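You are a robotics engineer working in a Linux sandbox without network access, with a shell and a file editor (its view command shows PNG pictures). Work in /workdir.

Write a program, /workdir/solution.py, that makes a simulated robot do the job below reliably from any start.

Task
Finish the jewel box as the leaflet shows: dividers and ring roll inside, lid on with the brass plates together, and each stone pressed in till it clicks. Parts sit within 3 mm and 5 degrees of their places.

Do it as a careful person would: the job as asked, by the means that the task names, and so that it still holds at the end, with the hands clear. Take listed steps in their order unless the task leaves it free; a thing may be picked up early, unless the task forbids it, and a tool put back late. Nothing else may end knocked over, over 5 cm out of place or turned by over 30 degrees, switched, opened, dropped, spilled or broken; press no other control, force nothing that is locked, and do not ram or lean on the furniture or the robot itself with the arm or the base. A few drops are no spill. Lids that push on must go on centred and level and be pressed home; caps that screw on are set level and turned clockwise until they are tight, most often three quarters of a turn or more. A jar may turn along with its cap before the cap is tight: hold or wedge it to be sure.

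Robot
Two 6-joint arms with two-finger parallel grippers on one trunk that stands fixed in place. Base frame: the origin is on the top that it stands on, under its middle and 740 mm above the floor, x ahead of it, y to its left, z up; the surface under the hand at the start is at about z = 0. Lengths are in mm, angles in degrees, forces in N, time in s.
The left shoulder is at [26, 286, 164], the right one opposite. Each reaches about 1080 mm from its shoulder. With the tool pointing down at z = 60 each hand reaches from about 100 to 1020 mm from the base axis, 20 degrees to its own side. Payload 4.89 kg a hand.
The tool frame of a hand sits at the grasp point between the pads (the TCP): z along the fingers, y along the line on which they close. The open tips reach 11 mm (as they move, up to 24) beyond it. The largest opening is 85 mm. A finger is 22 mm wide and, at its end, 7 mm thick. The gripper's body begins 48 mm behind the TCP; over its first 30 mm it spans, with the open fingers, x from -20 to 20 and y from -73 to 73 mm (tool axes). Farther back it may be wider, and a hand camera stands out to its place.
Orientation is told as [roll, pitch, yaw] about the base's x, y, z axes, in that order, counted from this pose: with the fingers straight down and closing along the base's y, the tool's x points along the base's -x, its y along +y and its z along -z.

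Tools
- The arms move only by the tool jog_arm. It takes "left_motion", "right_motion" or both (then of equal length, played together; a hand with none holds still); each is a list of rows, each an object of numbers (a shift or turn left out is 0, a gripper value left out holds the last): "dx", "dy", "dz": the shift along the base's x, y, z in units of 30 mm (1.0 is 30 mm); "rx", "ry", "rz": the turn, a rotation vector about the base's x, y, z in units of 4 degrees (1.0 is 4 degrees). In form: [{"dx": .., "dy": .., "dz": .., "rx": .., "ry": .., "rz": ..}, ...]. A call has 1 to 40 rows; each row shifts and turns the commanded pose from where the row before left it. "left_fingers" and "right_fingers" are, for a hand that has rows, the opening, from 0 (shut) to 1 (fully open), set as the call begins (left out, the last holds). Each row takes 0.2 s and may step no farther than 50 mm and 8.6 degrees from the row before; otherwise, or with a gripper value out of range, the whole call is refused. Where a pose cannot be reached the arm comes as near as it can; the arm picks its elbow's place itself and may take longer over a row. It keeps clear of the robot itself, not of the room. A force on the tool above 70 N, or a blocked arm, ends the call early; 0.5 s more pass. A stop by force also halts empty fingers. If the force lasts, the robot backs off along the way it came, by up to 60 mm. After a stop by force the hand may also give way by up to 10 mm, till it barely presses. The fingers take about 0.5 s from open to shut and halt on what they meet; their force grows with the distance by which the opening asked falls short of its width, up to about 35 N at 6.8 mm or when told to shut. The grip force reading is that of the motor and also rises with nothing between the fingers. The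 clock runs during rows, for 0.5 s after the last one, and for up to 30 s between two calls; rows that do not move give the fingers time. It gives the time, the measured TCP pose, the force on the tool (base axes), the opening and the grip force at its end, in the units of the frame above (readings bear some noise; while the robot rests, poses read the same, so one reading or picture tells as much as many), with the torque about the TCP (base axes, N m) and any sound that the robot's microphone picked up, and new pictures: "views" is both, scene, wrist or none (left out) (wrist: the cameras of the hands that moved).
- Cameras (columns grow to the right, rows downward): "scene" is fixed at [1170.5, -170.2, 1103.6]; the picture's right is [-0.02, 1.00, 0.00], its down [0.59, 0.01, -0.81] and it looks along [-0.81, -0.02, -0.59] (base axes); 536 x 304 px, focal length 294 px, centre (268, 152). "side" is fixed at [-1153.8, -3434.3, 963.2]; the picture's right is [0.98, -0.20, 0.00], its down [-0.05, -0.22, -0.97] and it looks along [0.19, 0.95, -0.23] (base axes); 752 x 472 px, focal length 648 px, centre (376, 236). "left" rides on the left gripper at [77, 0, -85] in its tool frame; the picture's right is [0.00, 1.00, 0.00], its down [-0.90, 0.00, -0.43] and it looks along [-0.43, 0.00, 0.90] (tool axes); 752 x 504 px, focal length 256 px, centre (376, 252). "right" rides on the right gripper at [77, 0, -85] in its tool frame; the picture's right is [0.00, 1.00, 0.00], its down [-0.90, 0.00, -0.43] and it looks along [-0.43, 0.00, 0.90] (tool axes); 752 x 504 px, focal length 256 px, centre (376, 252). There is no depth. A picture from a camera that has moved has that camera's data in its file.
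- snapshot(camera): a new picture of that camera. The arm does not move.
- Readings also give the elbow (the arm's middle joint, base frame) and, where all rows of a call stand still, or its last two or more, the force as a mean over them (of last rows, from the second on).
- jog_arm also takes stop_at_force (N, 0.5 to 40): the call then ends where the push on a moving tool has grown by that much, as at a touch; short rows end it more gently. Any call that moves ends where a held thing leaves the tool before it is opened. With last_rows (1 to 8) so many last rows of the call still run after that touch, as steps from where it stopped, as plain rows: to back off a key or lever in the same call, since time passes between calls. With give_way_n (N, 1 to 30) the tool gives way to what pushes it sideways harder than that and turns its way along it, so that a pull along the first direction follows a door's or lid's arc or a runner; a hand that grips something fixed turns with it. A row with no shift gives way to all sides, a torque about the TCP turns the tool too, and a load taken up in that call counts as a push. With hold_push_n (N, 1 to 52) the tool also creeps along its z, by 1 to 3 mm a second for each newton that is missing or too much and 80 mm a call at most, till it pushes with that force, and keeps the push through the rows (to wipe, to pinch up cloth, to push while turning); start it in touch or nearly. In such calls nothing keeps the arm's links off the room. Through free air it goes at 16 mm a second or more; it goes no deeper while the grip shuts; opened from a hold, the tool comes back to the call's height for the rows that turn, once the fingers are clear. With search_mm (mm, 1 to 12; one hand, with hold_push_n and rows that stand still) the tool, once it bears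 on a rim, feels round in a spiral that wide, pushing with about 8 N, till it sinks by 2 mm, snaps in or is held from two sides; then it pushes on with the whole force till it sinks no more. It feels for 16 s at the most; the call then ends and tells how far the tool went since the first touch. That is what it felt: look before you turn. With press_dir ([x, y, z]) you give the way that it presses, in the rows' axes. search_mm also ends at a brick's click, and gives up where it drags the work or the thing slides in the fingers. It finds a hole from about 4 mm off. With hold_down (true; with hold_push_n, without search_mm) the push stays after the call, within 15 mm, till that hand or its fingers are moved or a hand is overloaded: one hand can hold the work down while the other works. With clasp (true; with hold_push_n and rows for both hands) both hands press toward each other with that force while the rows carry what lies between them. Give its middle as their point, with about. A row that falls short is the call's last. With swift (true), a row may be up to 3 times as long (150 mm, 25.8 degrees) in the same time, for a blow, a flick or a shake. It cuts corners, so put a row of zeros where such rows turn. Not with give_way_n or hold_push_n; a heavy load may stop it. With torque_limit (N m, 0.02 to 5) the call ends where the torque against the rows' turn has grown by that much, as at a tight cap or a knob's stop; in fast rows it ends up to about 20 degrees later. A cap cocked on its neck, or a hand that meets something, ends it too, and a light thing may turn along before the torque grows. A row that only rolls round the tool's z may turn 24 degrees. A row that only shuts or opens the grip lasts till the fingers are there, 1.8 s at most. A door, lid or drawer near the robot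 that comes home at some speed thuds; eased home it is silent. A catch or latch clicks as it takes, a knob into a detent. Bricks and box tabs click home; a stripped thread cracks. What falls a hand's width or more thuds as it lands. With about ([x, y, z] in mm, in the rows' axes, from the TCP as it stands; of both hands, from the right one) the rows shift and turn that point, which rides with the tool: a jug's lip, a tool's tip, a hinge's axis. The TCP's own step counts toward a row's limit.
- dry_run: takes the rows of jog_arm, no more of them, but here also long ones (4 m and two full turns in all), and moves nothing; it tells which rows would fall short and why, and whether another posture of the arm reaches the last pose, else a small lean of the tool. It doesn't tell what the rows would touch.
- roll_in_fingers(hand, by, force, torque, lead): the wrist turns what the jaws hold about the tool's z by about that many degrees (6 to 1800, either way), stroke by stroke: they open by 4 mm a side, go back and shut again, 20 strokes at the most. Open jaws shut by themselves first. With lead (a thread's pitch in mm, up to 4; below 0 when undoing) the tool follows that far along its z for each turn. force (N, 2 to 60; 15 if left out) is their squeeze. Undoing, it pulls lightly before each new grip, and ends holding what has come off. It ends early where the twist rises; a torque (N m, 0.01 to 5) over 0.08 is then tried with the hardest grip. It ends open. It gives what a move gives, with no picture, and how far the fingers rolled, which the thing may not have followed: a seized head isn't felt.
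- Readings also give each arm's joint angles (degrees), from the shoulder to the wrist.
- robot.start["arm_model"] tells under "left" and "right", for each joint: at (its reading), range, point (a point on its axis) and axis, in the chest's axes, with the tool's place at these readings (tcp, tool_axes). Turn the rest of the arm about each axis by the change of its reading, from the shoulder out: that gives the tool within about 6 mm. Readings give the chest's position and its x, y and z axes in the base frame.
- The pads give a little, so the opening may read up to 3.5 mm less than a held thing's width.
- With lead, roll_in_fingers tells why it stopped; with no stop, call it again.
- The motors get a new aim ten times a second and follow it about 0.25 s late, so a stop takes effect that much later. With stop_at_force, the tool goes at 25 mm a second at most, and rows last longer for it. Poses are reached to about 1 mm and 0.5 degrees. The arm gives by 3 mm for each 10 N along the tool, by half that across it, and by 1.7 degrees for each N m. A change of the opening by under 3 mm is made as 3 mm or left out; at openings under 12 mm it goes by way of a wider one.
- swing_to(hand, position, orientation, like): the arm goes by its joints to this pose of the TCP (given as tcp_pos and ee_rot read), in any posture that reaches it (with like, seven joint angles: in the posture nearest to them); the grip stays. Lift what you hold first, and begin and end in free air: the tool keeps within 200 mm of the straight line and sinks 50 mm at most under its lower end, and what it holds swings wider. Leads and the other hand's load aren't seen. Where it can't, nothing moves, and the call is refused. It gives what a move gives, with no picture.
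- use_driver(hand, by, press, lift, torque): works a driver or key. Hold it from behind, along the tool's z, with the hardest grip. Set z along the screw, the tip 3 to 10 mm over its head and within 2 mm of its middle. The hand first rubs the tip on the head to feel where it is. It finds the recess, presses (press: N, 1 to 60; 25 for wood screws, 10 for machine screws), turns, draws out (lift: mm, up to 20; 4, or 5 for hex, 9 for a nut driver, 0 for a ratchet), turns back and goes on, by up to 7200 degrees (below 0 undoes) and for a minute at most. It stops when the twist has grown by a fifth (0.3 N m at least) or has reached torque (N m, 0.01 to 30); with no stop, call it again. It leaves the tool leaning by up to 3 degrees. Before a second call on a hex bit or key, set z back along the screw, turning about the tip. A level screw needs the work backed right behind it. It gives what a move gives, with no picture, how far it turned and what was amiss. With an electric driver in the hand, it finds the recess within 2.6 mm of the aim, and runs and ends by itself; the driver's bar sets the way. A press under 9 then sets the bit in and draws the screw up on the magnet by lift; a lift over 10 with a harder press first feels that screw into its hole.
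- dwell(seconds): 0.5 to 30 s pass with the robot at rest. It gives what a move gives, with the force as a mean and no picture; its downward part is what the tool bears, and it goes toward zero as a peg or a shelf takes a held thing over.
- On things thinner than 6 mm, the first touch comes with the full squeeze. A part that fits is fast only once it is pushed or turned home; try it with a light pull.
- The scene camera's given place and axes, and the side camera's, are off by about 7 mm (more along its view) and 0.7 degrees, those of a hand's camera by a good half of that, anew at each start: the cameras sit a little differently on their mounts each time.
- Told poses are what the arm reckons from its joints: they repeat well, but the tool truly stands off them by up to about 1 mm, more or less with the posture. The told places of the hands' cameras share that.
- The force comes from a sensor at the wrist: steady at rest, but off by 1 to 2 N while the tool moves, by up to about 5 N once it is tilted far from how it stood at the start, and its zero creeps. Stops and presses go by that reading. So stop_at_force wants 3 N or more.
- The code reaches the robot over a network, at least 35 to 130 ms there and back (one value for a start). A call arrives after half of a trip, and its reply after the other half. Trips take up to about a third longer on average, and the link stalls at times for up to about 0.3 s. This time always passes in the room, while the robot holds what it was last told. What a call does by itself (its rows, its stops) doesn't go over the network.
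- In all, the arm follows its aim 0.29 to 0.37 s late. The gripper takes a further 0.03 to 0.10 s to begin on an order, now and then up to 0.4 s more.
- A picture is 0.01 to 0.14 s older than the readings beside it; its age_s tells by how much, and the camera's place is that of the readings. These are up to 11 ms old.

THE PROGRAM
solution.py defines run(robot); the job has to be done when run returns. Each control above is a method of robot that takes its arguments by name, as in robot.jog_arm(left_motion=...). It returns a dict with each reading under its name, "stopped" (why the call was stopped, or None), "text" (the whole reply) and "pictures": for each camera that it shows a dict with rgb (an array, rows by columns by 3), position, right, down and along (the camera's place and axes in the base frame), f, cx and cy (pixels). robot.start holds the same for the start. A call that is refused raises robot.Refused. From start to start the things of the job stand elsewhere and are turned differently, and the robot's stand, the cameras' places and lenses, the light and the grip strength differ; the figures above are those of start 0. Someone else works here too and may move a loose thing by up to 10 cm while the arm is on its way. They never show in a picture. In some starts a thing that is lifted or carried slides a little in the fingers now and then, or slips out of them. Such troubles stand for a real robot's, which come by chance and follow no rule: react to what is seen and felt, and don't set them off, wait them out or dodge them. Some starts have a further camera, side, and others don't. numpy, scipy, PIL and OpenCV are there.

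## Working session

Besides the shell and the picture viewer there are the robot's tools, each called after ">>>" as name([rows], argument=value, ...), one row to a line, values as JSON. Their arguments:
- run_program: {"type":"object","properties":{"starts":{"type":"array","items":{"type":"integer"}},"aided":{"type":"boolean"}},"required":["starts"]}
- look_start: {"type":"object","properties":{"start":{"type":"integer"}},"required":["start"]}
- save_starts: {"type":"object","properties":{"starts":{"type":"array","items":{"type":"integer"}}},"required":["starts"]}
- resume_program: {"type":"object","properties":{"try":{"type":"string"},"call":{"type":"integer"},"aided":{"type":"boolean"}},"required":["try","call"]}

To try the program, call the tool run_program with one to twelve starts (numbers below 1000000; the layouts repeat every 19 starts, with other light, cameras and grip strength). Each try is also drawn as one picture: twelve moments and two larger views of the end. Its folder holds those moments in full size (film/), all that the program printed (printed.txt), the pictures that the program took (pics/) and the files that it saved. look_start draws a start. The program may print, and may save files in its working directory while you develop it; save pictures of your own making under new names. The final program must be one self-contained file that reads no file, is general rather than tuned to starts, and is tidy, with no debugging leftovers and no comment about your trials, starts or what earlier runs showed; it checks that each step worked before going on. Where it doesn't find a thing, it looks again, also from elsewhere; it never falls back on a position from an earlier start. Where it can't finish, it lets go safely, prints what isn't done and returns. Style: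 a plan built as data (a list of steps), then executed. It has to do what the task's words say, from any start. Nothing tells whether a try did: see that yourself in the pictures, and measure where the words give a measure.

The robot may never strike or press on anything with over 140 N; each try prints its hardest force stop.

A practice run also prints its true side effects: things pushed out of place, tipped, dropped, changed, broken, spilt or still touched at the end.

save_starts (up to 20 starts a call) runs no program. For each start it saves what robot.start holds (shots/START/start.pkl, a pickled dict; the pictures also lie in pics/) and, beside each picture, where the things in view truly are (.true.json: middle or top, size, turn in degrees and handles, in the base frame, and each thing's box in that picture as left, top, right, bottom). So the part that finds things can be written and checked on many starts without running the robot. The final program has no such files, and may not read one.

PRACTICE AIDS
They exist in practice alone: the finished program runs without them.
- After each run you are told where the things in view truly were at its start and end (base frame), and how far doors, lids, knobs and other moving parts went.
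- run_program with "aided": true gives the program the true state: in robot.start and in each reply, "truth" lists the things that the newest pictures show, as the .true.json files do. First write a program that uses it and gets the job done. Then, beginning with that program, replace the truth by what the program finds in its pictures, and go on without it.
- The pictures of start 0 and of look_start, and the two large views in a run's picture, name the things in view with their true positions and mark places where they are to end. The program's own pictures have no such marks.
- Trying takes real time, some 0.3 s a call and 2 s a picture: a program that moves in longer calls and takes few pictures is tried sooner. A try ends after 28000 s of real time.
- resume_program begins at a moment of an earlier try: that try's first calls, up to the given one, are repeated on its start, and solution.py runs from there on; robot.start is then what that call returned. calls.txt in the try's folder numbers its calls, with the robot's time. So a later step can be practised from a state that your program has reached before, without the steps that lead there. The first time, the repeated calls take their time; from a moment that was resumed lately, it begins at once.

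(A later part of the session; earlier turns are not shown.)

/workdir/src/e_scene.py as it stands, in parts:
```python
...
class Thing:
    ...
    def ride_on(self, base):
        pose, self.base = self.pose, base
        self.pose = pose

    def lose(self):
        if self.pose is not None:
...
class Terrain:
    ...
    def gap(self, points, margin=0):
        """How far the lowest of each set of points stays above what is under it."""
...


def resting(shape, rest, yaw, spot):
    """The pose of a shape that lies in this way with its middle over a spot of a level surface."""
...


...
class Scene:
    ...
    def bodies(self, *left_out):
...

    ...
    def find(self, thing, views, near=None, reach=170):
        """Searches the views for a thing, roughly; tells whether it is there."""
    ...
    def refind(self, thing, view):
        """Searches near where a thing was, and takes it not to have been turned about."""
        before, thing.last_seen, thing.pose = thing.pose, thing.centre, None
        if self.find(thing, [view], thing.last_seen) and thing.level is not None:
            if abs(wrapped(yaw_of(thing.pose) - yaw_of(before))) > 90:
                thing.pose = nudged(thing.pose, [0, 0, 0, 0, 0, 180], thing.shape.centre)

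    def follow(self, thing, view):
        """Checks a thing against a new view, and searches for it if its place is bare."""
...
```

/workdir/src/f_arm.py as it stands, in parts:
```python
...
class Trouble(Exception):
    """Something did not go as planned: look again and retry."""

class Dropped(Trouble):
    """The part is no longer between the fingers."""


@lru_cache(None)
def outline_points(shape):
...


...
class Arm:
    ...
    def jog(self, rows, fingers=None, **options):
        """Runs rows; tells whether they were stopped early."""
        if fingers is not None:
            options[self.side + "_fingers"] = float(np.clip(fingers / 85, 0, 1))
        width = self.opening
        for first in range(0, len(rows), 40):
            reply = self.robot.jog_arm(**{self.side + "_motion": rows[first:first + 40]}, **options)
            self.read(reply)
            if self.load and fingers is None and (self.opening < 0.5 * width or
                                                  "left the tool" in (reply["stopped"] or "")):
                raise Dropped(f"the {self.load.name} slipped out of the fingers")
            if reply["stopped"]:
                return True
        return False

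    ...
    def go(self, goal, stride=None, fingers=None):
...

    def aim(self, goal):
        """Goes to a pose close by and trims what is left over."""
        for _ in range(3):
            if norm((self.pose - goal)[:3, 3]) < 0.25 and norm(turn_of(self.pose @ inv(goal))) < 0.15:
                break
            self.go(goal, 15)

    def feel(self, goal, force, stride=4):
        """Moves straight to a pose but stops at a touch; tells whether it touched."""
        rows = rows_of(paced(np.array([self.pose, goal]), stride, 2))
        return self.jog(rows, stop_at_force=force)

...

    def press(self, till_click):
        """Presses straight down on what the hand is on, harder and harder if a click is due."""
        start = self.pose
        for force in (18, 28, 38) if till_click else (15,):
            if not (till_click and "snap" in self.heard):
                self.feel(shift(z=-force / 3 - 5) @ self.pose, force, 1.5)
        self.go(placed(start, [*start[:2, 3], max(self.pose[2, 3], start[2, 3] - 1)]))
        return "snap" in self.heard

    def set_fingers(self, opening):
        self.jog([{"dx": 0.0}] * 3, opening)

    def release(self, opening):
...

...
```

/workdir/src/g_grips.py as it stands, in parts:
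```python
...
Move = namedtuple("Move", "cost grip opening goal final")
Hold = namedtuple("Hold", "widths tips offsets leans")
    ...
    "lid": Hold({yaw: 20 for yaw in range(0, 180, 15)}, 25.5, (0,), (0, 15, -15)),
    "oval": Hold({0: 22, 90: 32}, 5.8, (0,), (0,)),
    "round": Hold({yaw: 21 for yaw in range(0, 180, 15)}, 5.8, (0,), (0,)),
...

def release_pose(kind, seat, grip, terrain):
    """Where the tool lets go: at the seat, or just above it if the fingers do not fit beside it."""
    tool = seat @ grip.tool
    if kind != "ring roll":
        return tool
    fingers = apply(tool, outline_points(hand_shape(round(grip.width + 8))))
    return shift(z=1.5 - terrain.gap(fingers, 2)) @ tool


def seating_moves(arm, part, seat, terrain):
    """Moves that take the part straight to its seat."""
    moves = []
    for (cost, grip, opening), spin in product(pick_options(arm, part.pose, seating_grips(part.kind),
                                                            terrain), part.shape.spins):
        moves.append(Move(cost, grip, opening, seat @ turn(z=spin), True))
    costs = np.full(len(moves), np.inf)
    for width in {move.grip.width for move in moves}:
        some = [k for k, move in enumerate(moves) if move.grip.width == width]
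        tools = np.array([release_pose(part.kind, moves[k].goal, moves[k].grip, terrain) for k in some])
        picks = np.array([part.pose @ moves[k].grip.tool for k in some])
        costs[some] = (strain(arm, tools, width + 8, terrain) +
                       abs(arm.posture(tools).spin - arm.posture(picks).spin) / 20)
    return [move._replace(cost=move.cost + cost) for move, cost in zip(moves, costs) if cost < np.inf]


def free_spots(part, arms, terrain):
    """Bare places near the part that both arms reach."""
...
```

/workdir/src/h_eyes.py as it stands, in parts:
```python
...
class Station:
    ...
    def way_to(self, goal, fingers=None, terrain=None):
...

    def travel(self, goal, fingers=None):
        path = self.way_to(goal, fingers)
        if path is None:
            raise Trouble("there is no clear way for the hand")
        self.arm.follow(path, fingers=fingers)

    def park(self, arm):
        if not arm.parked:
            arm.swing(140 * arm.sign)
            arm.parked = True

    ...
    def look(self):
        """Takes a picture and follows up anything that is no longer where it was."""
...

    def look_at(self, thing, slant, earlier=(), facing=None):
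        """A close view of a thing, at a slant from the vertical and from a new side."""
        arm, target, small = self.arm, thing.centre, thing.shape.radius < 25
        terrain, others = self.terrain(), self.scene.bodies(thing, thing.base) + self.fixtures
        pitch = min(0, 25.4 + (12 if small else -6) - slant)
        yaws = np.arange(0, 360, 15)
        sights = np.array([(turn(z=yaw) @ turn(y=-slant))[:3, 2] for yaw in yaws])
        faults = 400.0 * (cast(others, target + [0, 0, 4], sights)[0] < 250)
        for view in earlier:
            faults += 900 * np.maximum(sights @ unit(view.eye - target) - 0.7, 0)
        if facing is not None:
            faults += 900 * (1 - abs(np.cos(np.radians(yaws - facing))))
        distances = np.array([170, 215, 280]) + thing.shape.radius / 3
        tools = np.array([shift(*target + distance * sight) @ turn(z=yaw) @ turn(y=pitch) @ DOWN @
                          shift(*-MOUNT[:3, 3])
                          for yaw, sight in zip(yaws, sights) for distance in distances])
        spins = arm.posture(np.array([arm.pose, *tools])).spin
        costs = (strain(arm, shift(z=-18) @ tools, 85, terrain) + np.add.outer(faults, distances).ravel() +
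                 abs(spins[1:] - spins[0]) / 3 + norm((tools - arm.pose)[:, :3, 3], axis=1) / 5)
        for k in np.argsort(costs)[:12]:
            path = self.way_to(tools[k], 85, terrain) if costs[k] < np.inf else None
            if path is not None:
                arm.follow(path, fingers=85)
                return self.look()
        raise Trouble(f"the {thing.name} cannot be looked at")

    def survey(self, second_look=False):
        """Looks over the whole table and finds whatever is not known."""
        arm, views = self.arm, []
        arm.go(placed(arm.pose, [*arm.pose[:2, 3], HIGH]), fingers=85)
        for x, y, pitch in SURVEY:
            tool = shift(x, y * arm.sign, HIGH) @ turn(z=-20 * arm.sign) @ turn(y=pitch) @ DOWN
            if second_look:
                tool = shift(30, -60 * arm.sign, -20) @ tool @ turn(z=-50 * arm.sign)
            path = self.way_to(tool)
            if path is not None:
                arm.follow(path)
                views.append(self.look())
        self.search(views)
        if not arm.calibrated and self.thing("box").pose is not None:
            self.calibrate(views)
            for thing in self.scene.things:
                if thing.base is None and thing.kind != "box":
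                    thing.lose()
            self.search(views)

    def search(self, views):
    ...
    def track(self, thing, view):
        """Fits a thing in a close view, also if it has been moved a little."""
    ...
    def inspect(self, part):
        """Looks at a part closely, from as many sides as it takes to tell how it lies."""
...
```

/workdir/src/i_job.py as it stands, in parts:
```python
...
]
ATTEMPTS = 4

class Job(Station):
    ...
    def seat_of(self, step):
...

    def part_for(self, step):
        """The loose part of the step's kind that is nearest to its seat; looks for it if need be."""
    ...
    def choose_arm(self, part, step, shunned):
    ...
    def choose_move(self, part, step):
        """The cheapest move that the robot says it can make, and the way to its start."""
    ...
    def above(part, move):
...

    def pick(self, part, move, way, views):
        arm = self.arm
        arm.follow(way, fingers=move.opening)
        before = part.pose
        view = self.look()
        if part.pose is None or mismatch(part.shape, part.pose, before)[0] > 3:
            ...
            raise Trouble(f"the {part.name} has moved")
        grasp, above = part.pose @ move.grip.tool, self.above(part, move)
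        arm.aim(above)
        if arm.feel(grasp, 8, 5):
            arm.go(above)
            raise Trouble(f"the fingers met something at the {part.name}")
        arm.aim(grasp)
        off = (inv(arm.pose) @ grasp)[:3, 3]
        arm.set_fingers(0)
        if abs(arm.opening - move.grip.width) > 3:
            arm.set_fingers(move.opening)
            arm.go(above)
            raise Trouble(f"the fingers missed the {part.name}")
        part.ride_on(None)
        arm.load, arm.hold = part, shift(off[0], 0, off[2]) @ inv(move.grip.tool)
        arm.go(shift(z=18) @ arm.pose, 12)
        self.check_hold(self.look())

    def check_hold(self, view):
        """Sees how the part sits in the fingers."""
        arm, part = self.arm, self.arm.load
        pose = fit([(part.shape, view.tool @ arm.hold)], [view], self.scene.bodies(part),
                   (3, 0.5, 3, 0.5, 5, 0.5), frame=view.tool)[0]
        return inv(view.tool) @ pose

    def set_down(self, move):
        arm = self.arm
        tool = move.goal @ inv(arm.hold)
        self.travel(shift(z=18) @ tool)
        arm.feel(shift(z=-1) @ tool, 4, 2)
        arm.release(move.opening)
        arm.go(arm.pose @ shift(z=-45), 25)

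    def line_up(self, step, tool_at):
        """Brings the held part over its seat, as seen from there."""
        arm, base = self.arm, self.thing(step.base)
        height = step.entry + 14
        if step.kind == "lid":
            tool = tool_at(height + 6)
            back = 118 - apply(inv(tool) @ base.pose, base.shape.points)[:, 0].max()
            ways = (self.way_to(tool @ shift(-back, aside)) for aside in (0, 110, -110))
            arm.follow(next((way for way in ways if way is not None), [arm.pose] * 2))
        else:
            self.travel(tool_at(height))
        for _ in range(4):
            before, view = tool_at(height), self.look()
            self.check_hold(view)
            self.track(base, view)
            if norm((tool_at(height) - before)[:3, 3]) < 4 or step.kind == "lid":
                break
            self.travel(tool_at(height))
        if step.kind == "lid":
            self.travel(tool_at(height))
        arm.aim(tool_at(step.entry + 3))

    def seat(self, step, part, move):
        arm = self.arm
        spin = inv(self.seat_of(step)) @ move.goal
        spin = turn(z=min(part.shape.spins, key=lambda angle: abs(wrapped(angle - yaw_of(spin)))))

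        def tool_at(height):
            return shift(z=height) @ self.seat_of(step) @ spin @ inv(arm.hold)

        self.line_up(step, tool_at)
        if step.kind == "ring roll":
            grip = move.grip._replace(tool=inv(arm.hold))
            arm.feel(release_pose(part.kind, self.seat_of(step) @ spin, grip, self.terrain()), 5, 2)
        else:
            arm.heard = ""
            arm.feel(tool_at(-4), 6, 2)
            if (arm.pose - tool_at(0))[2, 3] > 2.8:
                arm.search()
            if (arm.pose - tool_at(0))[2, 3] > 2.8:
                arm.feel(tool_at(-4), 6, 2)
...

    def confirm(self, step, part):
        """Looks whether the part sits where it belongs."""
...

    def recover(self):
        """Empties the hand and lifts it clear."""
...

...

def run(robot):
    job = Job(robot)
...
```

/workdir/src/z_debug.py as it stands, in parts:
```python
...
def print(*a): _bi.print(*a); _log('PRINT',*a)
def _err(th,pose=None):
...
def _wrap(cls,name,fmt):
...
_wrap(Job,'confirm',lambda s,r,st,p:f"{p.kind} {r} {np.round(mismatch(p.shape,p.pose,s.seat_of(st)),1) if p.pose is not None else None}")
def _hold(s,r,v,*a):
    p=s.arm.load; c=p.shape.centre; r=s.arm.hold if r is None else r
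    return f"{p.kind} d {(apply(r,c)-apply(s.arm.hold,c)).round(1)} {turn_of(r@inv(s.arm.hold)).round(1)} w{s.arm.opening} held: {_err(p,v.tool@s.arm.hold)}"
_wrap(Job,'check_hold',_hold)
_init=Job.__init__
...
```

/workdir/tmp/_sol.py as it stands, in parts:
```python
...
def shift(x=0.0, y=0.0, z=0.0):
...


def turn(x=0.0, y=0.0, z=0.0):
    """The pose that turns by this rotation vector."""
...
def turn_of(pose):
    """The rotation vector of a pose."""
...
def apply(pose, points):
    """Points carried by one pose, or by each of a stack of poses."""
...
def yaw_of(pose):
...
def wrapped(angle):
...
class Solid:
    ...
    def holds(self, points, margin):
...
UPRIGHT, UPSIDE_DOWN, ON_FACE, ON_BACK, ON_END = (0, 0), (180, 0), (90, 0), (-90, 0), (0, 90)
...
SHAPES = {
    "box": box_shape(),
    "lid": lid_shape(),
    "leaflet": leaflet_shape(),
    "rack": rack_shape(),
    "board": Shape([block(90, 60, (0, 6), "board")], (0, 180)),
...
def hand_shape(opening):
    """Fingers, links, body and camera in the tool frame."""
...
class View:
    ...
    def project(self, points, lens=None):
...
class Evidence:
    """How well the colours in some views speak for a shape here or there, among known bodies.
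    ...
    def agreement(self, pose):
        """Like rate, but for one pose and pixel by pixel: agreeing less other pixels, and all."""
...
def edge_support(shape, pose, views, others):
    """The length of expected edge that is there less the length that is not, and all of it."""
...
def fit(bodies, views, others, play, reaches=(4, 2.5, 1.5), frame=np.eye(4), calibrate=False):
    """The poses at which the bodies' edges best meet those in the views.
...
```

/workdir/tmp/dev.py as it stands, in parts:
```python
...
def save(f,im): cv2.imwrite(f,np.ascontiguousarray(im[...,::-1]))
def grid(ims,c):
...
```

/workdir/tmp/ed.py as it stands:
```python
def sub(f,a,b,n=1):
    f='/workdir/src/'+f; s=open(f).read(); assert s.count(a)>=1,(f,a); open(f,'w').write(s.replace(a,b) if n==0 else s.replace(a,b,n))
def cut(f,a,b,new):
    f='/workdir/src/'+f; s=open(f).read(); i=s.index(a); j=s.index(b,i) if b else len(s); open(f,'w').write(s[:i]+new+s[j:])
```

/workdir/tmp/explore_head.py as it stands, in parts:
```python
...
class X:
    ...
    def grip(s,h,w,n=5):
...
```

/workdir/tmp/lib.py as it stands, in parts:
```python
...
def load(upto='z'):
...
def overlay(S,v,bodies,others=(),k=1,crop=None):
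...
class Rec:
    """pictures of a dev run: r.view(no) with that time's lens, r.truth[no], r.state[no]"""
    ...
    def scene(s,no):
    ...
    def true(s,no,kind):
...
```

View /workdir/tmp/a.png

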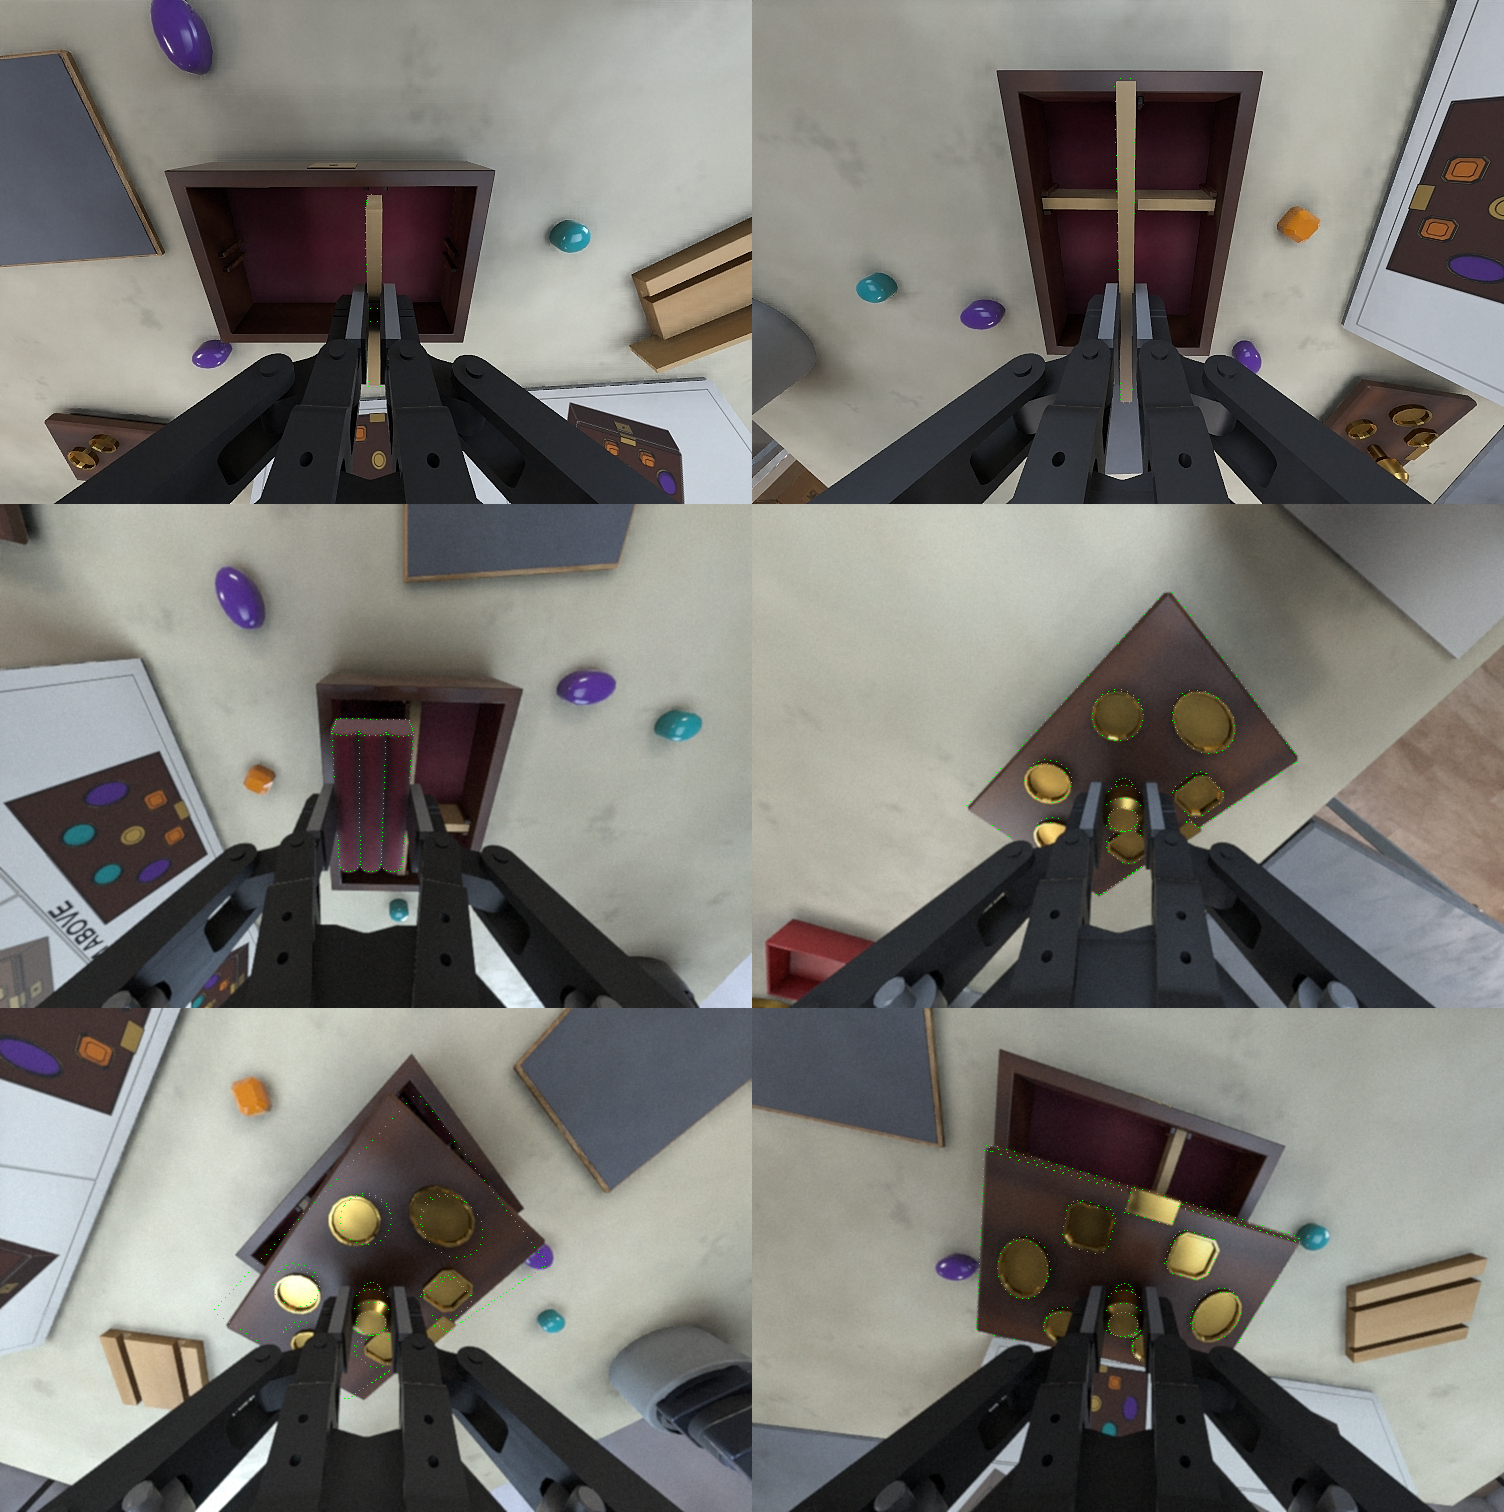

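```bash
cd /workdir/tmp && python - <<'EOF'
from ed import *
sub('g_grips.py','Hold({0: 22, 90: 32}, 5.8','Hold({0: 32, 90: 22}, 5.8'); sub('g_grips.py','5.8','6.2',0)
cut('f_arm.py','''    def aim(self''','''    def feel''','''    def aim(self, goal, within=(0.4, 0.4, 2)):
        """Goes to a pose close by, and again while it lands too far off in x, y or z."""
        for _ in range(4):
            if (abs(self.pose - goal)[:3, 3] < within).all() and norm(turn_of(self.pose @ inv(goal))) < 0.3:
                break
            self.go(goal, 15)

''')
sub('f_arm.py','''                raise Dropped(f"the {self.load.name} slipped out of the fingers")''','''                part, self.load = self.load, None
                part.lose()
                raise Trouble(f"the {part.name} slipped out of the fingers")''')
cut('f_arm.py','class Dropped','@lru_cache','')
# looking
cut('h_eyes.py','    def look_at(self','        yaws = np.arange','''    def look_at(self, thing, slant, earlier=(), facing=None):
        """A close view of a thing, or of its last place: at a slant from the vertical, from a new side."""
        arm, lost = self.arm, thing.pose is None
        target, radius = (thing.last_seen * [1, 1, 0], 330) if lost else (thing.centre, thing.shape.radius)
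        terrain, others = self.terrain(), self.scene.bodies(thing, thing.base) + self.fixtures
        pitch, fingers = min(0, 25.4 + (12 if radius < 25 else -6) - slant), None if arm.load else 85
''')
sub('h_eyes.py','+ thing.shape.radius / 3','+ radius / 3')
sub('h_eyes.py','self.way_to(tools[k], 85, terrain)','self.way_to(tools[k], fingers, terrain)')
sub('h_eyes.py','''                arm.follow(path, fingers=85)
''','''                arm.follow(path, fingers=fingers)
''')
sub('h_eyes.py','''    def survey(self''','''    def look_for(self, thing):
        """Searches round the place where a thing has gone missing."""
        views = []
        while thing.pose is None and len(views) < 3:
            views.append(self.look_at(thing, 20 * bool(views), views))
            self.scene.find(thing, views, thing.last_seen, 130 + 60 * len(views))

    def survey(self''')
sub('e_scene.py','''        before, thing.last_seen, thing.pose = thing.pose, thing.centre, None
''','''        before = thing.pose
        thing.lose()
''')
cut('i_job.py','''        grasp, above = part.pose''','''    def set_down''','''        grasp, above = part.pose @ move.grip.tool, self.above(part, move)
        arm.aim(above, (1, 1, 3))
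        if arm.feel(grasp, 8, 5):
            arm.go(above)
            raise Trouble(f"the fingers met something at the {part.name}")
        arm.aim(grasp, (1, 1, 0.7))
        off = (inv(arm.pose) @ grasp)[:3, 3]
        arm.set_fingers(0)
        if abs(arm.opening - move.grip.width) > 3:
            arm.set_fingers(move.opening)
            arm.go(above)
            raise Trouble(f"the fingers missed the {part.name}")
        part.ride_on(None)
        arm.load, arm.hold = part, shift(off[0], 0, off[2]) @ inv(move.grip.tool)
        arm.go(shift(z=18) @ arm.pose, 12)

    def check_hold(self, view):
        """Sees how the part sits in the fingers, and takes note if it has slid."""
        arm, part = self.arm, self.arm.load
        shape, others, held = part.shape, self.scene.bodies(part), view.tool @ arm.hold
        evidence, swivels = Evidence(shape, [view], others), part.kind in ("lid", "round")

        def trial(start, play, reaches):
            pose = fit([(shape, start)], [view], others, play, reaches, view.tool)[0]
            support, length = edge_support(shape, pose, [view], others)
            colour, area = evidence.agreement(pose)
            return support / max(length, 1) + 0.5 * colour / max(area, 1), pose

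        merit, pose = trial(held, (0.2, 0.2, 0.1, 0.05, 0.1, 0.1), (2, 1.5))
        slides = [shift(x) @ turn(y=lean) for x in (0, 4, -4) for lean in (0, 9, -9)]
        slides += [turn(z=angle) for angle in (6, -6, 12, -12)] * swivels
        best, slid = max((trial(view.tool @ slide @ arm.hold, (2, 0.3, 1.5, 0.3, 4, 4 if swivels else 0.3),
                                (6, 4, 2.5, 1.5)) for slide in slides), key=lambda trial: trial[0])
        self.debug = (round(merit, 2), round(best, 2), inv(view.tool) @ slid, arm.hold)
        arm.hold = inv(view.tool) @ (slid if best > merit + 0.15 else pose)
        part.pose = arm.pose @ arm.hold

''')
cut('i_job.py','''    def line_up''','''    def confirm''','''    def line_up(self, step, tool_at):
        """Brings the held part just over its seat, as seen from there."""
        arm, base = self.arm, self.thing(step.base)
        height = max(step.entry + 14, 32)
        for _ in range(4):
            tool = tool_at(height)
            spots = [tool]
            if step.kind == "lid":     # the lid would hide the box
                back = 135 - apply(inv(tool) @ base.pose, base.shape.points)[:, 0].max()
                spots = [tool @ shift(-back, aside) for aside in (0, 110, -110)] + spots
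            self.travel(*spots)
            view = self.look()
            self.check_hold(view)
            self.track(base, view)
            if norm((tool_at(height) - tool)[:3, 3]) < 8:
                break
        if step.kind == "lid":
            self.travel(tool_at(height))
        arm.aim(tool_at(step.entry + 3))

    def lower(self, step, tool_at):
        """Lowers the part into its seat and presses it home; tells whether it went in."""
        arm = self.arm

        def sunk():
            return (arm.pose - tool_at(0))[2, 3] < (6 if step.kind.endswith("divider") else 3)

        if step.kind == "ring roll":
            terrain = self.terrain()
            return not arm.feel(release_pose(step.kind, tool_at(0), arm.opening, terrain), 5, 2)
        arm.heard = ""
        arm.feel(tool_at(-6), 6, 2)
        if not sunk():
            arm.search()
        if step.base == "lid":
            return arm.press(38, till_click=True) or sunk()
        if sunk() and step.kind == "lid":
            arm.press(18)
        return sunk()

    def seat(self, step, part, move):
        arm = self.arm
        spin = inv(self.seat_of(step)) @ move.goal
        spin = turn(z=min(part.shape.spins, key=lambda angle: abs(wrapped(angle - yaw_of(spin)))))

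        def tool_at(height):
            return shift(z=height) @ self.seat_of(step) @ spin @ inv(arm.hold)

        for _ in range(2):
            self.line_up(step, tool_at)
            if self.lower(step, tool_at):
                arm.release(arm.opening + 9)
                part.pose = self.seat_of(step) @ spin
                arm.go(shift(z=step.entry + 30) @ arm.pose, 25)
                return
        raise Trouble(f"the {part.name} does not go in")

''')
cut('h_eyes.py','    def travel','    def park','''    def travel(self, *goals):
        """Goes to the first of these tool poses to which there is a way."""
        for goal in goals:
            path = self.way_to(goal)
            if path is not None:
                return self.arm.follow(path)
        raise Trouble("there is no clear way for the hand")

''')
cut('g_grips.py','def release_pose','def seating_moves','''def release_pose(kind, tool, width, terrain):
    """Where the tool lets go: at the seat, or just above it if the fingers do not fit beside it."""
    if kind != "ring roll":
        return tool
    fingers = apply(tool, outline_points(hand_shape(round(width + 8))))
    return shift(z=2 - terrain.gap(fingers, 2)) @ tool


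''')
sub('g_grips.py','release_pose(part.kind, moves[k].goal, moves[k].grip, terrain)','release_pose(part.kind, moves[k].goal @ moves[k].grip.tool, width, terrain)')
cut('f_arm.py','    def press(self','    def set_fingers','''    def press(self, most, till_click=False):
        """Presses straight down, harder and harder; tells whether a click was heard."""
        for force in range(18, most + 1, 10):
            if not (till_click and "snap" in self.heard):
                self.feel(shift(z=-force / 3 - 6) @ self.pose, force, 1.5)
        return "snap" in self.heard

''')
cut('i_job.py','    def recover','def run(','''    def tidy_up(self):
        """Looks for what has gone missing, and sets down what the hand still holds."""
        arm = self.arm
        for thing in self.scene.things:
            if thing.pose is None and thing.base is None and thing.last_seen is not None:
                try:
                    self.look_for(thing)
                finally:
                    thing.last_seen = None
        if arm.load:
            part = arm.load
            spot = free_spots(part, self.arms, self.terrain())[0]
            self.set_down(Move(0, None, arm.opening + 14, resting(part.shape, UPRIGHT, yaw_of(part.pose), spot), False))

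    def perform(self, step):
        shunned = []
        for _ in range(ATTEMPTS):
            try:
                self.tidy_up()
                part = self.part_for(step)
                self.choose_arm(part, step, shunned)
                views = self.inspect(part)
                try:
                    move, way = self.choose_move(part, step)
                except Trouble:
                    shunned.append(self.arm)
                    raise
                self.pick(part, move, way, views)
                if not move.final:
                    self.set_down(move)
                    continue
                self.seat(step, part, move)
                if self.confirm(step, part):
                    self.seated.append(part)
                    return True
                part.ride_on(None)
            except Trouble as trouble:
                print(f"{step.kind}: {trouble}")
        return False


''')
sub('i_job.py','ATTEMPTS = 4','ATTEMPTS = 6')
sub('e_scene.py','''        self.pose = pose

    def lose''','''        self.pose = pose

    def lose''')
cut('z_debug.py','def _hold','_wrap(Job,\'check_hold\'','''def _hold(s,r,v,*a):
    p=s.arm.load; c=p.shape.centre; m,b,slid,old=s.debug
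    return f"{p.kind} {m} {b} {'SLID' if b>m+.15 else ''} d {(apply(slid,c)-apply(old,c)).round(1)} {turn_of(slid@inv(old)).round(1)} w{s.arm.opening} held: {_err(p,v.tool@s.arm.hold)}"
''')
EOF
cd .. && ./build.sh
```

```text
1789 ../solution.py
```

>>> run_program(starts=[0,4,1,9], aided=true)

```text
start 0: the program ran to its end; ended at 266 s after 177 calls; force stops 0; side effects: none; picture: runs/012_start0/film.png
truly, at the start (base frame, mm): jewel box middle [365.0, 87.0, 21.0], turned -160.0 degrees; short divider middle [394.0, 314.0, 17.0], turned -106.0 degrees; long divider middle [444.0, 300.0, 17.0], turned -106.0 degrees; ring roll middle [194.0, 144.0, 12.0], turned 101.0 degrees; jewel box lid middle [435.0, -199.0, 23.0], turned -92.0 degrees; oval stone middle [413.0, -333.0, 8.0], turned -126.0 degrees; leaflet middle [611.0, 0.0, 133.0], turned -88.0 degrees; scrap tray middle [415.0, -590.0, 11.0], turned -90.0 degrees; divider rack middle [419.0, 307.0, 6.0], turned -106.0 degrees; leaflet middle [617.0, -790.0, 133.0], turned -90.0 degrees
truly, at the end (base frame, mm): jewel box middle [366.0, 87.0, 21.0], turned -160.0 degrees; ring roll middle [349.0, 54.0, 20.0], turned -159.0 degrees; jewel box lid middle [366.0, 87.0, 58.0], turned -159.0 degrees; oval stone middle [315.0, 67.0, 61.0], turned -157.0 degrees; oval stone middle [417.0, 106.0, 61.0], turned -157.0 degrees; round stone middle [339.0, -211.0, 11.0], turned 97.0 degrees; round stone middle [359.0, -338.0, 8.0], turned 150.0 degrees; square stone middle [331.0, -34.0, 7.0], turned 4.0 degrees; square stone middle [176.0, -109.0, 7.0], turned -130.0 degrees; divider rack middle [419.0, 307.0, 6.0], turned -106.0 degrees
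round: the round stone cannot be looked at
round: the round stone cannot be looked at
round: the round stone cannot be looked at
round: the round stone cannot be looked at
round: the round stone cannot be looked at
round: the round stone cannot be looked at
Not done: round, round, square, square

start 4: the program ran to its end; ended at 578 s after 401 calls; force stops 1, the hardest at 70 N; side effects: none; picture: runs/012_start4/film.png
truly, at the start (base frame, mm): jewel box middle [335.0, 82.0, 21.0], turned -95.0 degrees; short divider middle [370.0, 347.0, 17.0], turned -59.0 degrees; long divider middle [414.0, 374.0, 17.0], turned -59.0 degrees; ring roll middle [171.0, 283.0, 12.0], turned -41.0 degrees; jewel box lid middle [564.0, -168.0, 23.0], turned 75.0 degrees; oval stone middle [428.0, -46.0, 8.0], turned 14.0 degrees; round stone middle [341.0, 237.0, 8.0], turned 32.0 degrees; square stone middle [447.0, 74.0, 7.0], turned 55.0 degrees; leaflet middle [596.0, 193.0, 133.0], turned -89.0 degrees; divider rack middle [392.0, 361.0, 6.0], turned -59.0 degrees; stone board middle [273.0, -140.0, 3.0], turned -90.0 degrees
truly, at the end (base frame, mm): jewel box middle [336.0, 84.0, 21.0], turned -94.0 degrees; short divider middle [337.0, 106.0, 21.0], turned -4.0 degrees; long divider middle [336.0, 84.0, 21.0], turned -94.0 degrees; jewel box lid middle [336.0, 85.0, 58.0], turned -94.0 degrees; oval stone middle [332.0, 30.0, 61.0], turned -92.0 degrees; oval stone middle [340.0, 140.0, 60.0], turned -92.0 degrees; round stone middle [141.0, 46.0, 8.0], turned 24.0 degrees; square stone middle [447.0, 74.0, 7.0], turned 55.0 degrees; divider rack middle [392.0, 361.0, 6.0], turned -59.0 degrees
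long divider: the long divider slipped out of the fingers
lid: the fingers missed the lid
oval: the arm fell short
oval: the fingers missed the oval stone
oval: the hand was stopped on its way
oval: the arm fell short
round: the round stone is not where it was
round: the round stone cannot be looked at
round: the round stone cannot be looked at
round: the round stone cannot be looked at
round: the round stone cannot be looked at
round: the round stone cannot be looked at
Not done: round, round, square, square

start 1: the program ran to its end; ended at 461 s after 279 calls; force stops 0; side effects: none; picture: runs/012_start1/film.png
truly, at the start (base frame, mm): jewel box middle [293.0, 8.0, 21.0], turned 170.0 degrees; short divider middle [304.0, 227.0, 17.0], turned -121.0 degrees; long divider middle [349.0, 201.0, 17.0], turned -121.0 degrees; ring roll middle [256.0, -126.0, 12.0], turned -64.0 degrees; jewel box lid middle [407.0, -260.0, 23.0], turned -92.0 degrees; oval stone middle [390.0, -426.0, 8.0], turned 83.0 degrees; oval stone middle [149.0, -177.0, 8.0], turned -174.0 degrees; round stone middle [159.0, -262.0, 8.0], turned 56.0 degrees; round stone middle [198.0, 110.0, 8.0], turned 116.0 degrees; square stone middle [245.0, -450.0, 7.0], turned -19.0 degrees; square stone middle [212.0, -168.0, 7.0], turned -1.0 degrees; leaflet middle [606.0, -76.0, 133.0], turned -88.0 degrees; divider rack middle [327.0, 214.0, 6.0], turned -121.0 degrees
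truly, at the end (base frame, mm): jewel box middle [289.0, 12.0, 21.0], turned 160.0 degrees; short divider middle [309.0, 4.0, 21.0], turned -110.0 degrees; long divider middle [289.0, 12.0, 21.0], turned 160.0 degrees; ring roll middle [255.0, -3.0, 20.0], turned -20.0 degrees; jewel box lid middle [288.0, 12.0, 58.0], turned 160.0 degrees; oval stone middle [340.0, -7.0, 60.0], turned 159.0 degrees; oval stone middle [237.0, 31.0, 60.0], turned 159.0 degrees; round stone middle [252.0, -8.0, 60.0], turned 70.0 degrees; round stone middle [198.0, 110.0, 8.0], turned 116.0 degrees; square stone middle [245.0, -450.0, 7.0], turned -19.0 degrees; square stone middle [212.0, -168.0, 7.0], turned -1.0 degrees
ring roll: the ring roll is out of reach
round: the round stone cannot be looked at
round: the round stone cannot be looked at
round: the round stone cannot be looked at
round: the round stone cannot be looked at
round: the round stone cannot be looked at
round: the round stone cannot be looked at
Not done: round, square, square

start 9: the program ran to its end; ended at 350 s after 222 calls; force stops 0; side effects: none; picture: runs/012_start9/film.png
truly, at the start (base frame, mm): jewel box middle [366.0, 76.0, 21.0], turned 171.0 degrees; short divider middle [341.0, 245.0, 17.0], turned -87.0 degrees; long divider middle [393.0, 248.0, 17.0], turned -87.0 degrees; ring roll middle [161.0, 147.0, 12.0], turned -12.0 degrees; jewel box lid middle [428.0, -250.0, 23.0], turned -100.0 degrees; oval stone middle [353.0, -29.0, 8.0], turned -12.0 degrees; oval stone middle [135.0, -136.0, 12.0], turned -83.0 degrees; round stone middle [329.0, -74.0, 8.0], turned -170.0 degrees; round stone middle [295.0, -24.0, 8.0], turned 151.0 degrees; leaflet middle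 [617.0, 30.0, 133.0], turned -90.0 degrees; divider rack middle [367.0, 246.0, 6.0], turned -87.0 degrees; stone board middle [203.0, -184.0, 3.0], turned -85.0 degrees
truly, at the end (base frame, mm): jewel box middle [367.0, 76.0, 21.0], turned 171.0 degrees; short divider middle [389.0, 72.0, 21.0], turned -99.0 degrees; long divider middle [367.0, 76.0, 21.0], turned 171.0 degrees; ring roll middle [336.0, 55.0, 20.0], turned -9.0 degrees; jewel box lid middle [367.0, 76.0, 58.0], turned 170.0 degrees; oval stone middle [313.0, 85.0, 60.0], turned -7.0 degrees; oval stone middle [135.0, -136.0, 12.0], turned -83.0 degrees; round stone middle [329.0, -74.0, 8.0], turned -170.0 degrees; round stone middle [295.0, -24.0, 8.0], turned 151.0 degrees; square stone middle [224.0, 10.0, 7.0], turned -18.0 degrees; candle cup middle [355.0, -790.0, 189.0], turned -90.0 degrees; drip pan middle [355.0, -790.0, 170.0], turned -90.0 degrees; purple cone bead middle [355.0, -790.0, 153.0], turned -90.0 degrees; scrap tray middle [415.0, -590.0, 11.0], turned -90.0 degrees; leaflet middle [617.0, -790.0, 133.0], turned -90.0 degrees; cracked bead middle [285.0, -630.0, 15.0], turned -90.0 degrees
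oval: the oval stone is out of reach
oval: the oval stone is out of reach
oval: the oval stone is out of reach
oval: the oval stone is out of reach
oval: the oval stone is out of reach
oval: the oval stone is out of reach
Not done: oval, round, round, square, square
```

```bash
cd /workdir; grep -v '^  ' runs/012_start4/log.txt | awk '/confirm short/{f=1} f' | grep -v "refit\|{'stop_at_force': 8} .* $" | sed 's/{.stop_at_force.: \([0-9]*\)}/F\1/; s/stopped in row//; s/(right hand)//; s/(left hand)//' | cut -c1-190 | head -90
```

```text
[51 p12 t89] confirm short divider True [0.4 0.3]
[54 p13 t92] find_in_rack long divider v1 True [414.3, 374.1, 16.5] y-58.6 T0.1 ERR [0.3, 0.1, -0.5] y0.4 trueT0
[57 p14 t94] find_in_rack long divider v2 True [414.3, 374.2, 16.8] y-58.6 T0.1 ERR [0.3, 0.2, -0.2] y0.4 trueT0
[58 p14 t94] choose_move long divider left cost 9 final True open 24 tooltilt 0
[70 p15 t113]    jog {} [390.1, 256.2, 95.6] F [0.3, 0.2, -0.2] w 0.0  7 : the held thing left the tool; the commanded pose is now the measured one  
[70 p15 t113] PRINT long divider: the long divider slipped out of the fingers
[73 p16 t115] find long divider v1 True [407.1, 344.6, 12.5] y-65.0 T0.0 ERR [5.1, -0.4, -12.5] y-2.0 trueT0
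[76 p17 t119] settle long divider v1 [ 0.32 39.27] [402.2, 344.9, 24.7] y-63.3 T0.0 ERR [0.2, -0.1, -0.3] y-0.3 trueT0
[79 p18 t122] settle long divider v2 [  0.3  132.87] [402.4, 344.5, 25.3] y-63.3 T0.3 ERR [0.4, -0.5, 0.3] y-0.3 trueT0
[80 p18 t122] choose_move long divider left cost 9 final True open 24 tooltilt 0
[88 p20 t136] check_hold long divider 0.88 0.93  d [-0.2  0.  -0.6] [0.  1.6 0.1] w5.9 held: [333.6, 81.4, 68.7] y-94.4 T0.4 ERR [0.6, -0.6, 1.7] y0.6 trueT0
[90 p20 t142]    jog F6 [334.5, 66.2, 46.1] F [0.0, 0.0, 1.1] w 5.9  21 : TOUCH  
[95 p21 t147] confirm long divider True [0.4 0.2]
[111 p25 t185] calibrate right [ 1.99  0.54 -5.68 -0.01 -0.   -0.7 ] [335.0, 82.3, 20.9] y-94.3 T0.0 ERR [-0.0, 0.3, -0.1] y-0.3 trueT0
[114 p26 t188] settle ring roll v1 [   0.87 1003.62] [171.3, 283.6, 12.0] y139.2 T0.0 ERR [0.3, 0.6, -0.0] y0.2 trueT0
[115 p26 t188]    dry right hand would fall short: row 21 (row 21: the arm would meet the other arm; short by 33.0 mm and 0.0 degrees; no clear posture reaches the last pose from here; it do
[118 p27 t192] settle ring roll v2 [   0.78 1256.36] [171.4, 283.6, 12.0] y139.1 T0.0 ERR [0.4, 0.6, -0.0] y0.1 trueT0
[119 p27 t192] choose_move ring roll right cost 2 final True open 54 tooltilt 0
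[127 p29 t207] check_hold ring roll 0.38 0.49  d [-0.4  0.2 -0.6] [ 0. -1. -0.] w35.9 held: [357.6, 54.7, 67.6] y85.5 T0.1 ERR [0.6, 0.7, -1.4] y-0.5 trueT0
[130 p29 t213]    jog F5 [357.8, 54.4, 67.0] F [-1.2, 0.6, -0.1] w 35.9   
[135 p30 t218] confirm ring roll True [1.3 0.6]
[138 p31 t221] settle lid v1 [   0.78 2955.09] [565.5, -168.4, 23.0] y74.8 T0.0 ERR [1.5, -0.4, -0.0] y-0.2 trueT0
[139 p31 t221] choose_move lid right cost 11 final True open 38 tooltilt 0
[148 p32 t238] PRINT lid: the fingers missed the lid
[151 p33 t240] find lid v1 True [476.0, -189.4, 23.0] y75.7 T0.0 ERR [1.0, -0.4, 0.0] y0.7 trueT0
[151 p33 t240] settle lid v1 [   0.77 3008.93] [476.2, -189.4, 23.0] y75.7 T0.0 ERR [1.2, -0.4, -0.0] y0.7 trueT0
[152 p33 t240] choose_move lid right cost 11 final True open 38 tooltilt 0
[162 p35 t260] check_hold lid 0.66 0.71  d [ 0.6  0.1 -0.2] [ 0.2  0.1 -0.3] w20.4 held: [308.2, 111.5, 90.5] y-94.2 T0.2 ERR [0.2, 0.5, -0.5] y-0.2 trueT0
[169 p35 t271]    jog F6 [334.8, 82.1, 88.5] F [-1.1, -0.5, -1.9] w 20.4  8 : TOUCH  
[170 p35 t273]    jog F18 [334.8, 81.8, 88.1] F [-0.3, 0.6, -2.3] w 20.4  8 : TOUCH  
[175 p36 t277] confirm lid True [0. 0.]
[178 p37 t280] settle oval v1 [  0.94 140.54] [213.6, 16.7, 8.0] y88.3 T0.0 ERR [0.6, 0.7, -0.0] y-2.7 trueT0
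[181 p38 t283] settle oval v2 [  0.83 680.93] [213.5, 16.7, 8.0] y87.5 T0.0 ERR [0.5, 0.7, -0.0] y-3.5 trueT0
[182 p38 t283] choose_move oval right cost 4 final True open 40 tooltilt 0
[191 p40 t297] check_hold oval 0.64 0.86 SLID d [-0.1 -0.1 -0.1] [ 0.   9.2 -0. ] w21.8 held: [331.5, 26.9, 92.4] y86.0 T9.4 ERR [0.5, -0.1, 0.4] y-4.0 trueT0
[196 p40 t304]    jog F6 [327.5, 27.9, 85.4] F [0.0, 0.0, 1.9] w 21.8  6 : TOUCH  
[197 p40 t307]    jog F18 [327.9, 28.0, 84.9] F [-0.6, -0.1, 1.8] w 21.8  9 : TOUCH  
[198 p40 t310]    jog F28 [328.1, 27.7, 84.2] F [-0.3, -0.2, 2.7] w 21.8  11 : TOUCH  
[199 p40 t313]    jog F38 [328.3, 27.8, 80.8] F [-2.4, -7.8, 39.2] w 21.8   
[201 p40 t317] PRINT oval: the arm fell short
[204 p41 t319] settle oval v1 [  0.99 182.45] [332.5, 27.9, 64.4] y87.5 T0.0 ERR [0.5, -0.1, 3.4] y-0.5 trueT0
[207 p42 t321] settle oval v2 [ 0.95 68.07] [332.0, 28.0, 64.4] y86.5 T0.0 ERR [-0.0, 0.0, 3.4] y-1.5 trueT0
[208 p42 t321] choose_move oval right cost 4 final True open 40 tooltilt 0
[219 p43 t337]    jog {'right_fingers': 0.0} [332.2, 28.2, 91.8] F [-1.3, -0.8, 11.4] w 0.0   snap
[221 p43 t340] PRINT oval: the fingers missed the oval stone
[224 p44 t342] settle oval v1 [ 0.99 95.24] [332.3, 28.5, 64.4] y85.6 T0.0 ERR [0.3, 0.5, 4.4] y-1.4 trueT0
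[227 p45 t345] settle oval v2 [ 0.92 24.36] [331.4, 28.7, 64.4] y83.1 T0.0 ERR [-0.6, 0.7, 4.4] y-3.9 trueT0
[230 p46 t348] settle oval v3 [  0.9  130.36] [331.4, 26.7, 60.5] y-87.3 T55.2 ERR [-0.6, -1.3, 0.5] y5.7 trueT0
[231 p46 t348] choose_move oval right cost 186 final False open 50 tooltilt 8
[238 p47 t363]    jog {} [328.8, 28.1, 82.0] F [-0.7, 0.3, 0.3] w 31.8  3 : the force on the tool passed its limit at 70 N (the readings are from after the stop); the commanded pose is now t
[238 p47 t363] PRINT oval: the hand was stopped on its way
[241 p47 t369]    jog F4 [189.1, 36.2, 24.5] F [2.1, -1.0, -3.4] w 31.8  9 : TOUCH  
[246 p48 t376] settle oval v1 [  0.94 130.78] [428.5, -45.8, 8.0] y10.8 T0.0 ERR [0.5, 0.2, -0.0] y-3.2 trueT0
[249 p49 t378] settle oval v2 [  0.85 493.05] [428.4, -45.9, 8.0] y10.5 T0.0 ERR [0.4, 0.1, -0.0] y-3.5 trueT0
[250 p49 t378] choose_move oval right cost 7 final True open 40 tooltilt 0
[252 p50 t382] find oval v1 True [186.3, 5.7, 8.0] y88.6 T0.0 ERR [-3.7, 1.7, 0.0] y-7.4 trueT0
[262 p51 t398] check_hold oval 0.72 0.93 SLID d [-0.1 -0.  -0.1] [ 0.   9.6 -0. ] w21.8 held: [331.1, 26.7, 92.3] y-93.9 T9.7 ERR [1.1, 0.7, 0.3] y-1.9 trueT0
[267 p51 t406]    jog F6 [328.2, 29.6, 84.5] F [0.1, 0.4, -0.8] w 21.8  6 : TOUCH  
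[268 p51 t408]    jog F18 [328.4, 29.7, 84.1] F [-0.8, 0.6, 2.0] w 21.8  9 : TOUCH  
[269 p51 t411]    jog F28 [328.4, 29.8, 81.9] F [-0.3, -0.2, 2.5] w 21.8  12 : TOUCH  
[270 p51 t414]    jog F38 [328.4, 29.9, 81.8] F [-0.7, 0.8, 1.9] w 21.8  14 : TOUCH  
[275 p52 t419] confirm oval True [0.9 2. ]
[278 p53 t421] settle oval v1 [  0.95 206.99] [190.7, 4.8, 8.0] y99.5 T0.0 ERR [0.7, 0.8, -0.0] y3.5 trueT0
[281 p54 t424] settle oval v2 [  0.86 382.18] [190.7, 4.8, 8.0] y99.4 T0.0 ERR [0.7, 0.8, -0.0] y3.4 trueT0
[282 p54 t424] choose_move oval right cost 0 final True open 40 tooltilt 0
[290 p56 t435] check_hold oval 0.52 0.78 SLID d [ 0.1  0.  -0.3] [-0.   9.1  0. ] w21.8 held: [339.1, 139.1, 91.8] y85.9 T8.8 ERR [0.1, 0.1, -0.2] y3.9 trueT0
[295 p56 t443]    jog F6 [336.1, 139.2, 85.8] F [-0.4, 0.7, 1.3] w 21.8  7 : TOUCH  
[296 p56 t446]    jog F18 [336.5, 139.3, 85.1] F [-1.0, 0.9, 3.2] w 21.8  9 : TOUCH  
[297 p56 t448]    jog F28 [336.5, 139.4, 84.9] F [-0.2, 0.5, 2.8] w 21.8  12 : TOUCH  
[298 p56 t452]    jog F38 [336.9, 139.6, 80.9] F [-1.8, -7.0, 36.3] w 21.8   snap
[300 p56 t456] PRINT oval: the arm fell short
[303 p57 t458] settle oval v1 [ 0.96 60.78] [340.6, 139.8, 64.4] y84.3 T0.0 ERR [0.6, 0.8, 4.4] y1.3 trueT0
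[306 p58 t460] settle oval v2 [0.89 5.23] [339.6, 140.0, 64.4] y78.7 T0.0 ERR [-0.4, 1.0, 4.4] y-4.3 trueT0
[309 p59 t464] settle oval v3 [ 0.86 43.64] [339.6, 137.7, 60.1] y-89.1 T57.1 ERR [-0.4, -1.3, 0.1] y7.9 trueT0
[312 p60 t468] settle oval v4 [  0.9  227.26] [339.4, 137.7, 60.9] y-90.6 T57.6 ERR [-0.6, -1.3, 0.9] y6.4 trueT0
[313 p60 t468]    dry right hand would fall short: row 15 (row 15: the arm would meet the robot's body; short by 21.0 mm and 0.0 degrees; no clear posture reaches the last pose from here; it
[314 p60 t468] choose_move oval right cost 87 final False open 50 tooltilt 13
[319 p61 t482]    jog {'right_fingers': 0.0} [337.9, 131.4, 81.2] F [-1.0, 1.1, 4.6] w 31.8   pop
[323 p61 t491]    jog F4 [297.9, 259.6, 30.7] F [-0.3, 0.3, 0.1] w 31.8  10 : TOUCH  
[328 p62 t497] find oval v1 True [320.2, 259.7, 8.0] y3.4 T0.0 ERR [0.2, 0.7, 0.0] y0.4 trueT0
[328 p62 t497] settle oval v1 [ 0.93 64.19] [319.8, 259.9, 8.0] y5.9 T0.0 ERR [-0.2, 0.9, -0.0] y2.9 trueT0
[331 p63 t500] settle oval v2 [  0.88 448.53] [320.5, 260.0, 8.0] y-0.3 T0.0 ERR [0.5, 1.0, -0.0] y-3.3 trueT0
[332 p63 t500] choose_move oval right cost 4 final True open 40 tooltilt 0
[348 p65 t525] check_hold oval 0.75 0.88  d [-0.1 -0.  -0. ] [ 0.   9.4 -0. ] w21.8 held: [339.4, 140.0, 91.8] y-94.2 T0.5 ERR [1.4, -0.0, -0.2] y-2.2 trueT1
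[351 p65 t530]    jog F6 [340.9, 139.8, 83.9] F [-0.3, 1.2, 0.6] w 21.8  7 : TOUCH  
[352 p65 t532]    jog F18 [341.2, 139.9, 82.6] F [0.7, 0.6, -0.6] w 21.8  8 : TOUCH  snap
[357 p66 t537] confirm oval True [0.8 0.4]
[358 p66 t537]    dry right hand would fall short: row 34, 35, 36, 37, 38, 39 (row 34: the arm would meet the robot's body; short by 19.0 mm and 2.0 degrees; another posture of the arm reach
[361 p67 t544] find round v1 False None
[361 p67 t544] find round v1 False None
```

```bash
cd /workdir/tmp && cat > t_st.py <<'EOF'
from lib import *
S=load(); ims=[]
def crop(v,sh,p,oth,c=36,k=6):
    raw=cv2.resize(v.rgb,None,fx=k,fy=k,interpolation=cv2.INTER_CUBIC)
    return overlay(S,v,[(sh,p)],oth,k=k,crop=c)
for st,nos,kind in[(4,(37,38,39,40,49,45),'oval'),(1,(),'round')]:
    r=Rec(S,(12,st))
    for no in nos:
        v=r.view(no); sc=r.scene(no); s=r.state[no]
        if s['load'] is not None: p=v.tool@s['hold']
        else:
            ps=r.true(no,kind); p=min(ps,key=lambda p:np.linalg.norm(v.project(p[:3,3])-[376,220]))
            p=S.fit([(S.SHAPES[kind],p)],[v],[],S.LEVEL)[0]
        ims.append(crop(v,S.SHAPES[kind],p,[]))
save('a.png',grid(ims,3))
EOF
OMP_NUM_THREADS=1 python t_st.py; cd ..;  grep -h 'settle round\|check_hold round' runs/012_start1/log.txt | cut -c1-170
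```

```text
[238 p53 t407] settle round v1 [  0.94 180.19] [159.7, -261.7, 8.0] y-2.7 T0.0 ERR [0.7, 0.3, -0.0] y1.3 trueT0
[241 p54 t409] settle round v2 [  0.92 521.04] [159.6, -261.6, 8.0] y5.9 T0.0 ERR [0.6, 0.4, -0.0] y-5.1 trueT0
[254 p56 t426] check_hold round 0.25 0.69 SLID d [-0.8  0.1 -0.7] [-0.  -0.  -5.9] w20.7 held: [253.2, -8.4, 92.9] y30.7 T0.3 ERR [0.2, 0.6, 0.9] y0.7 trueT0
```

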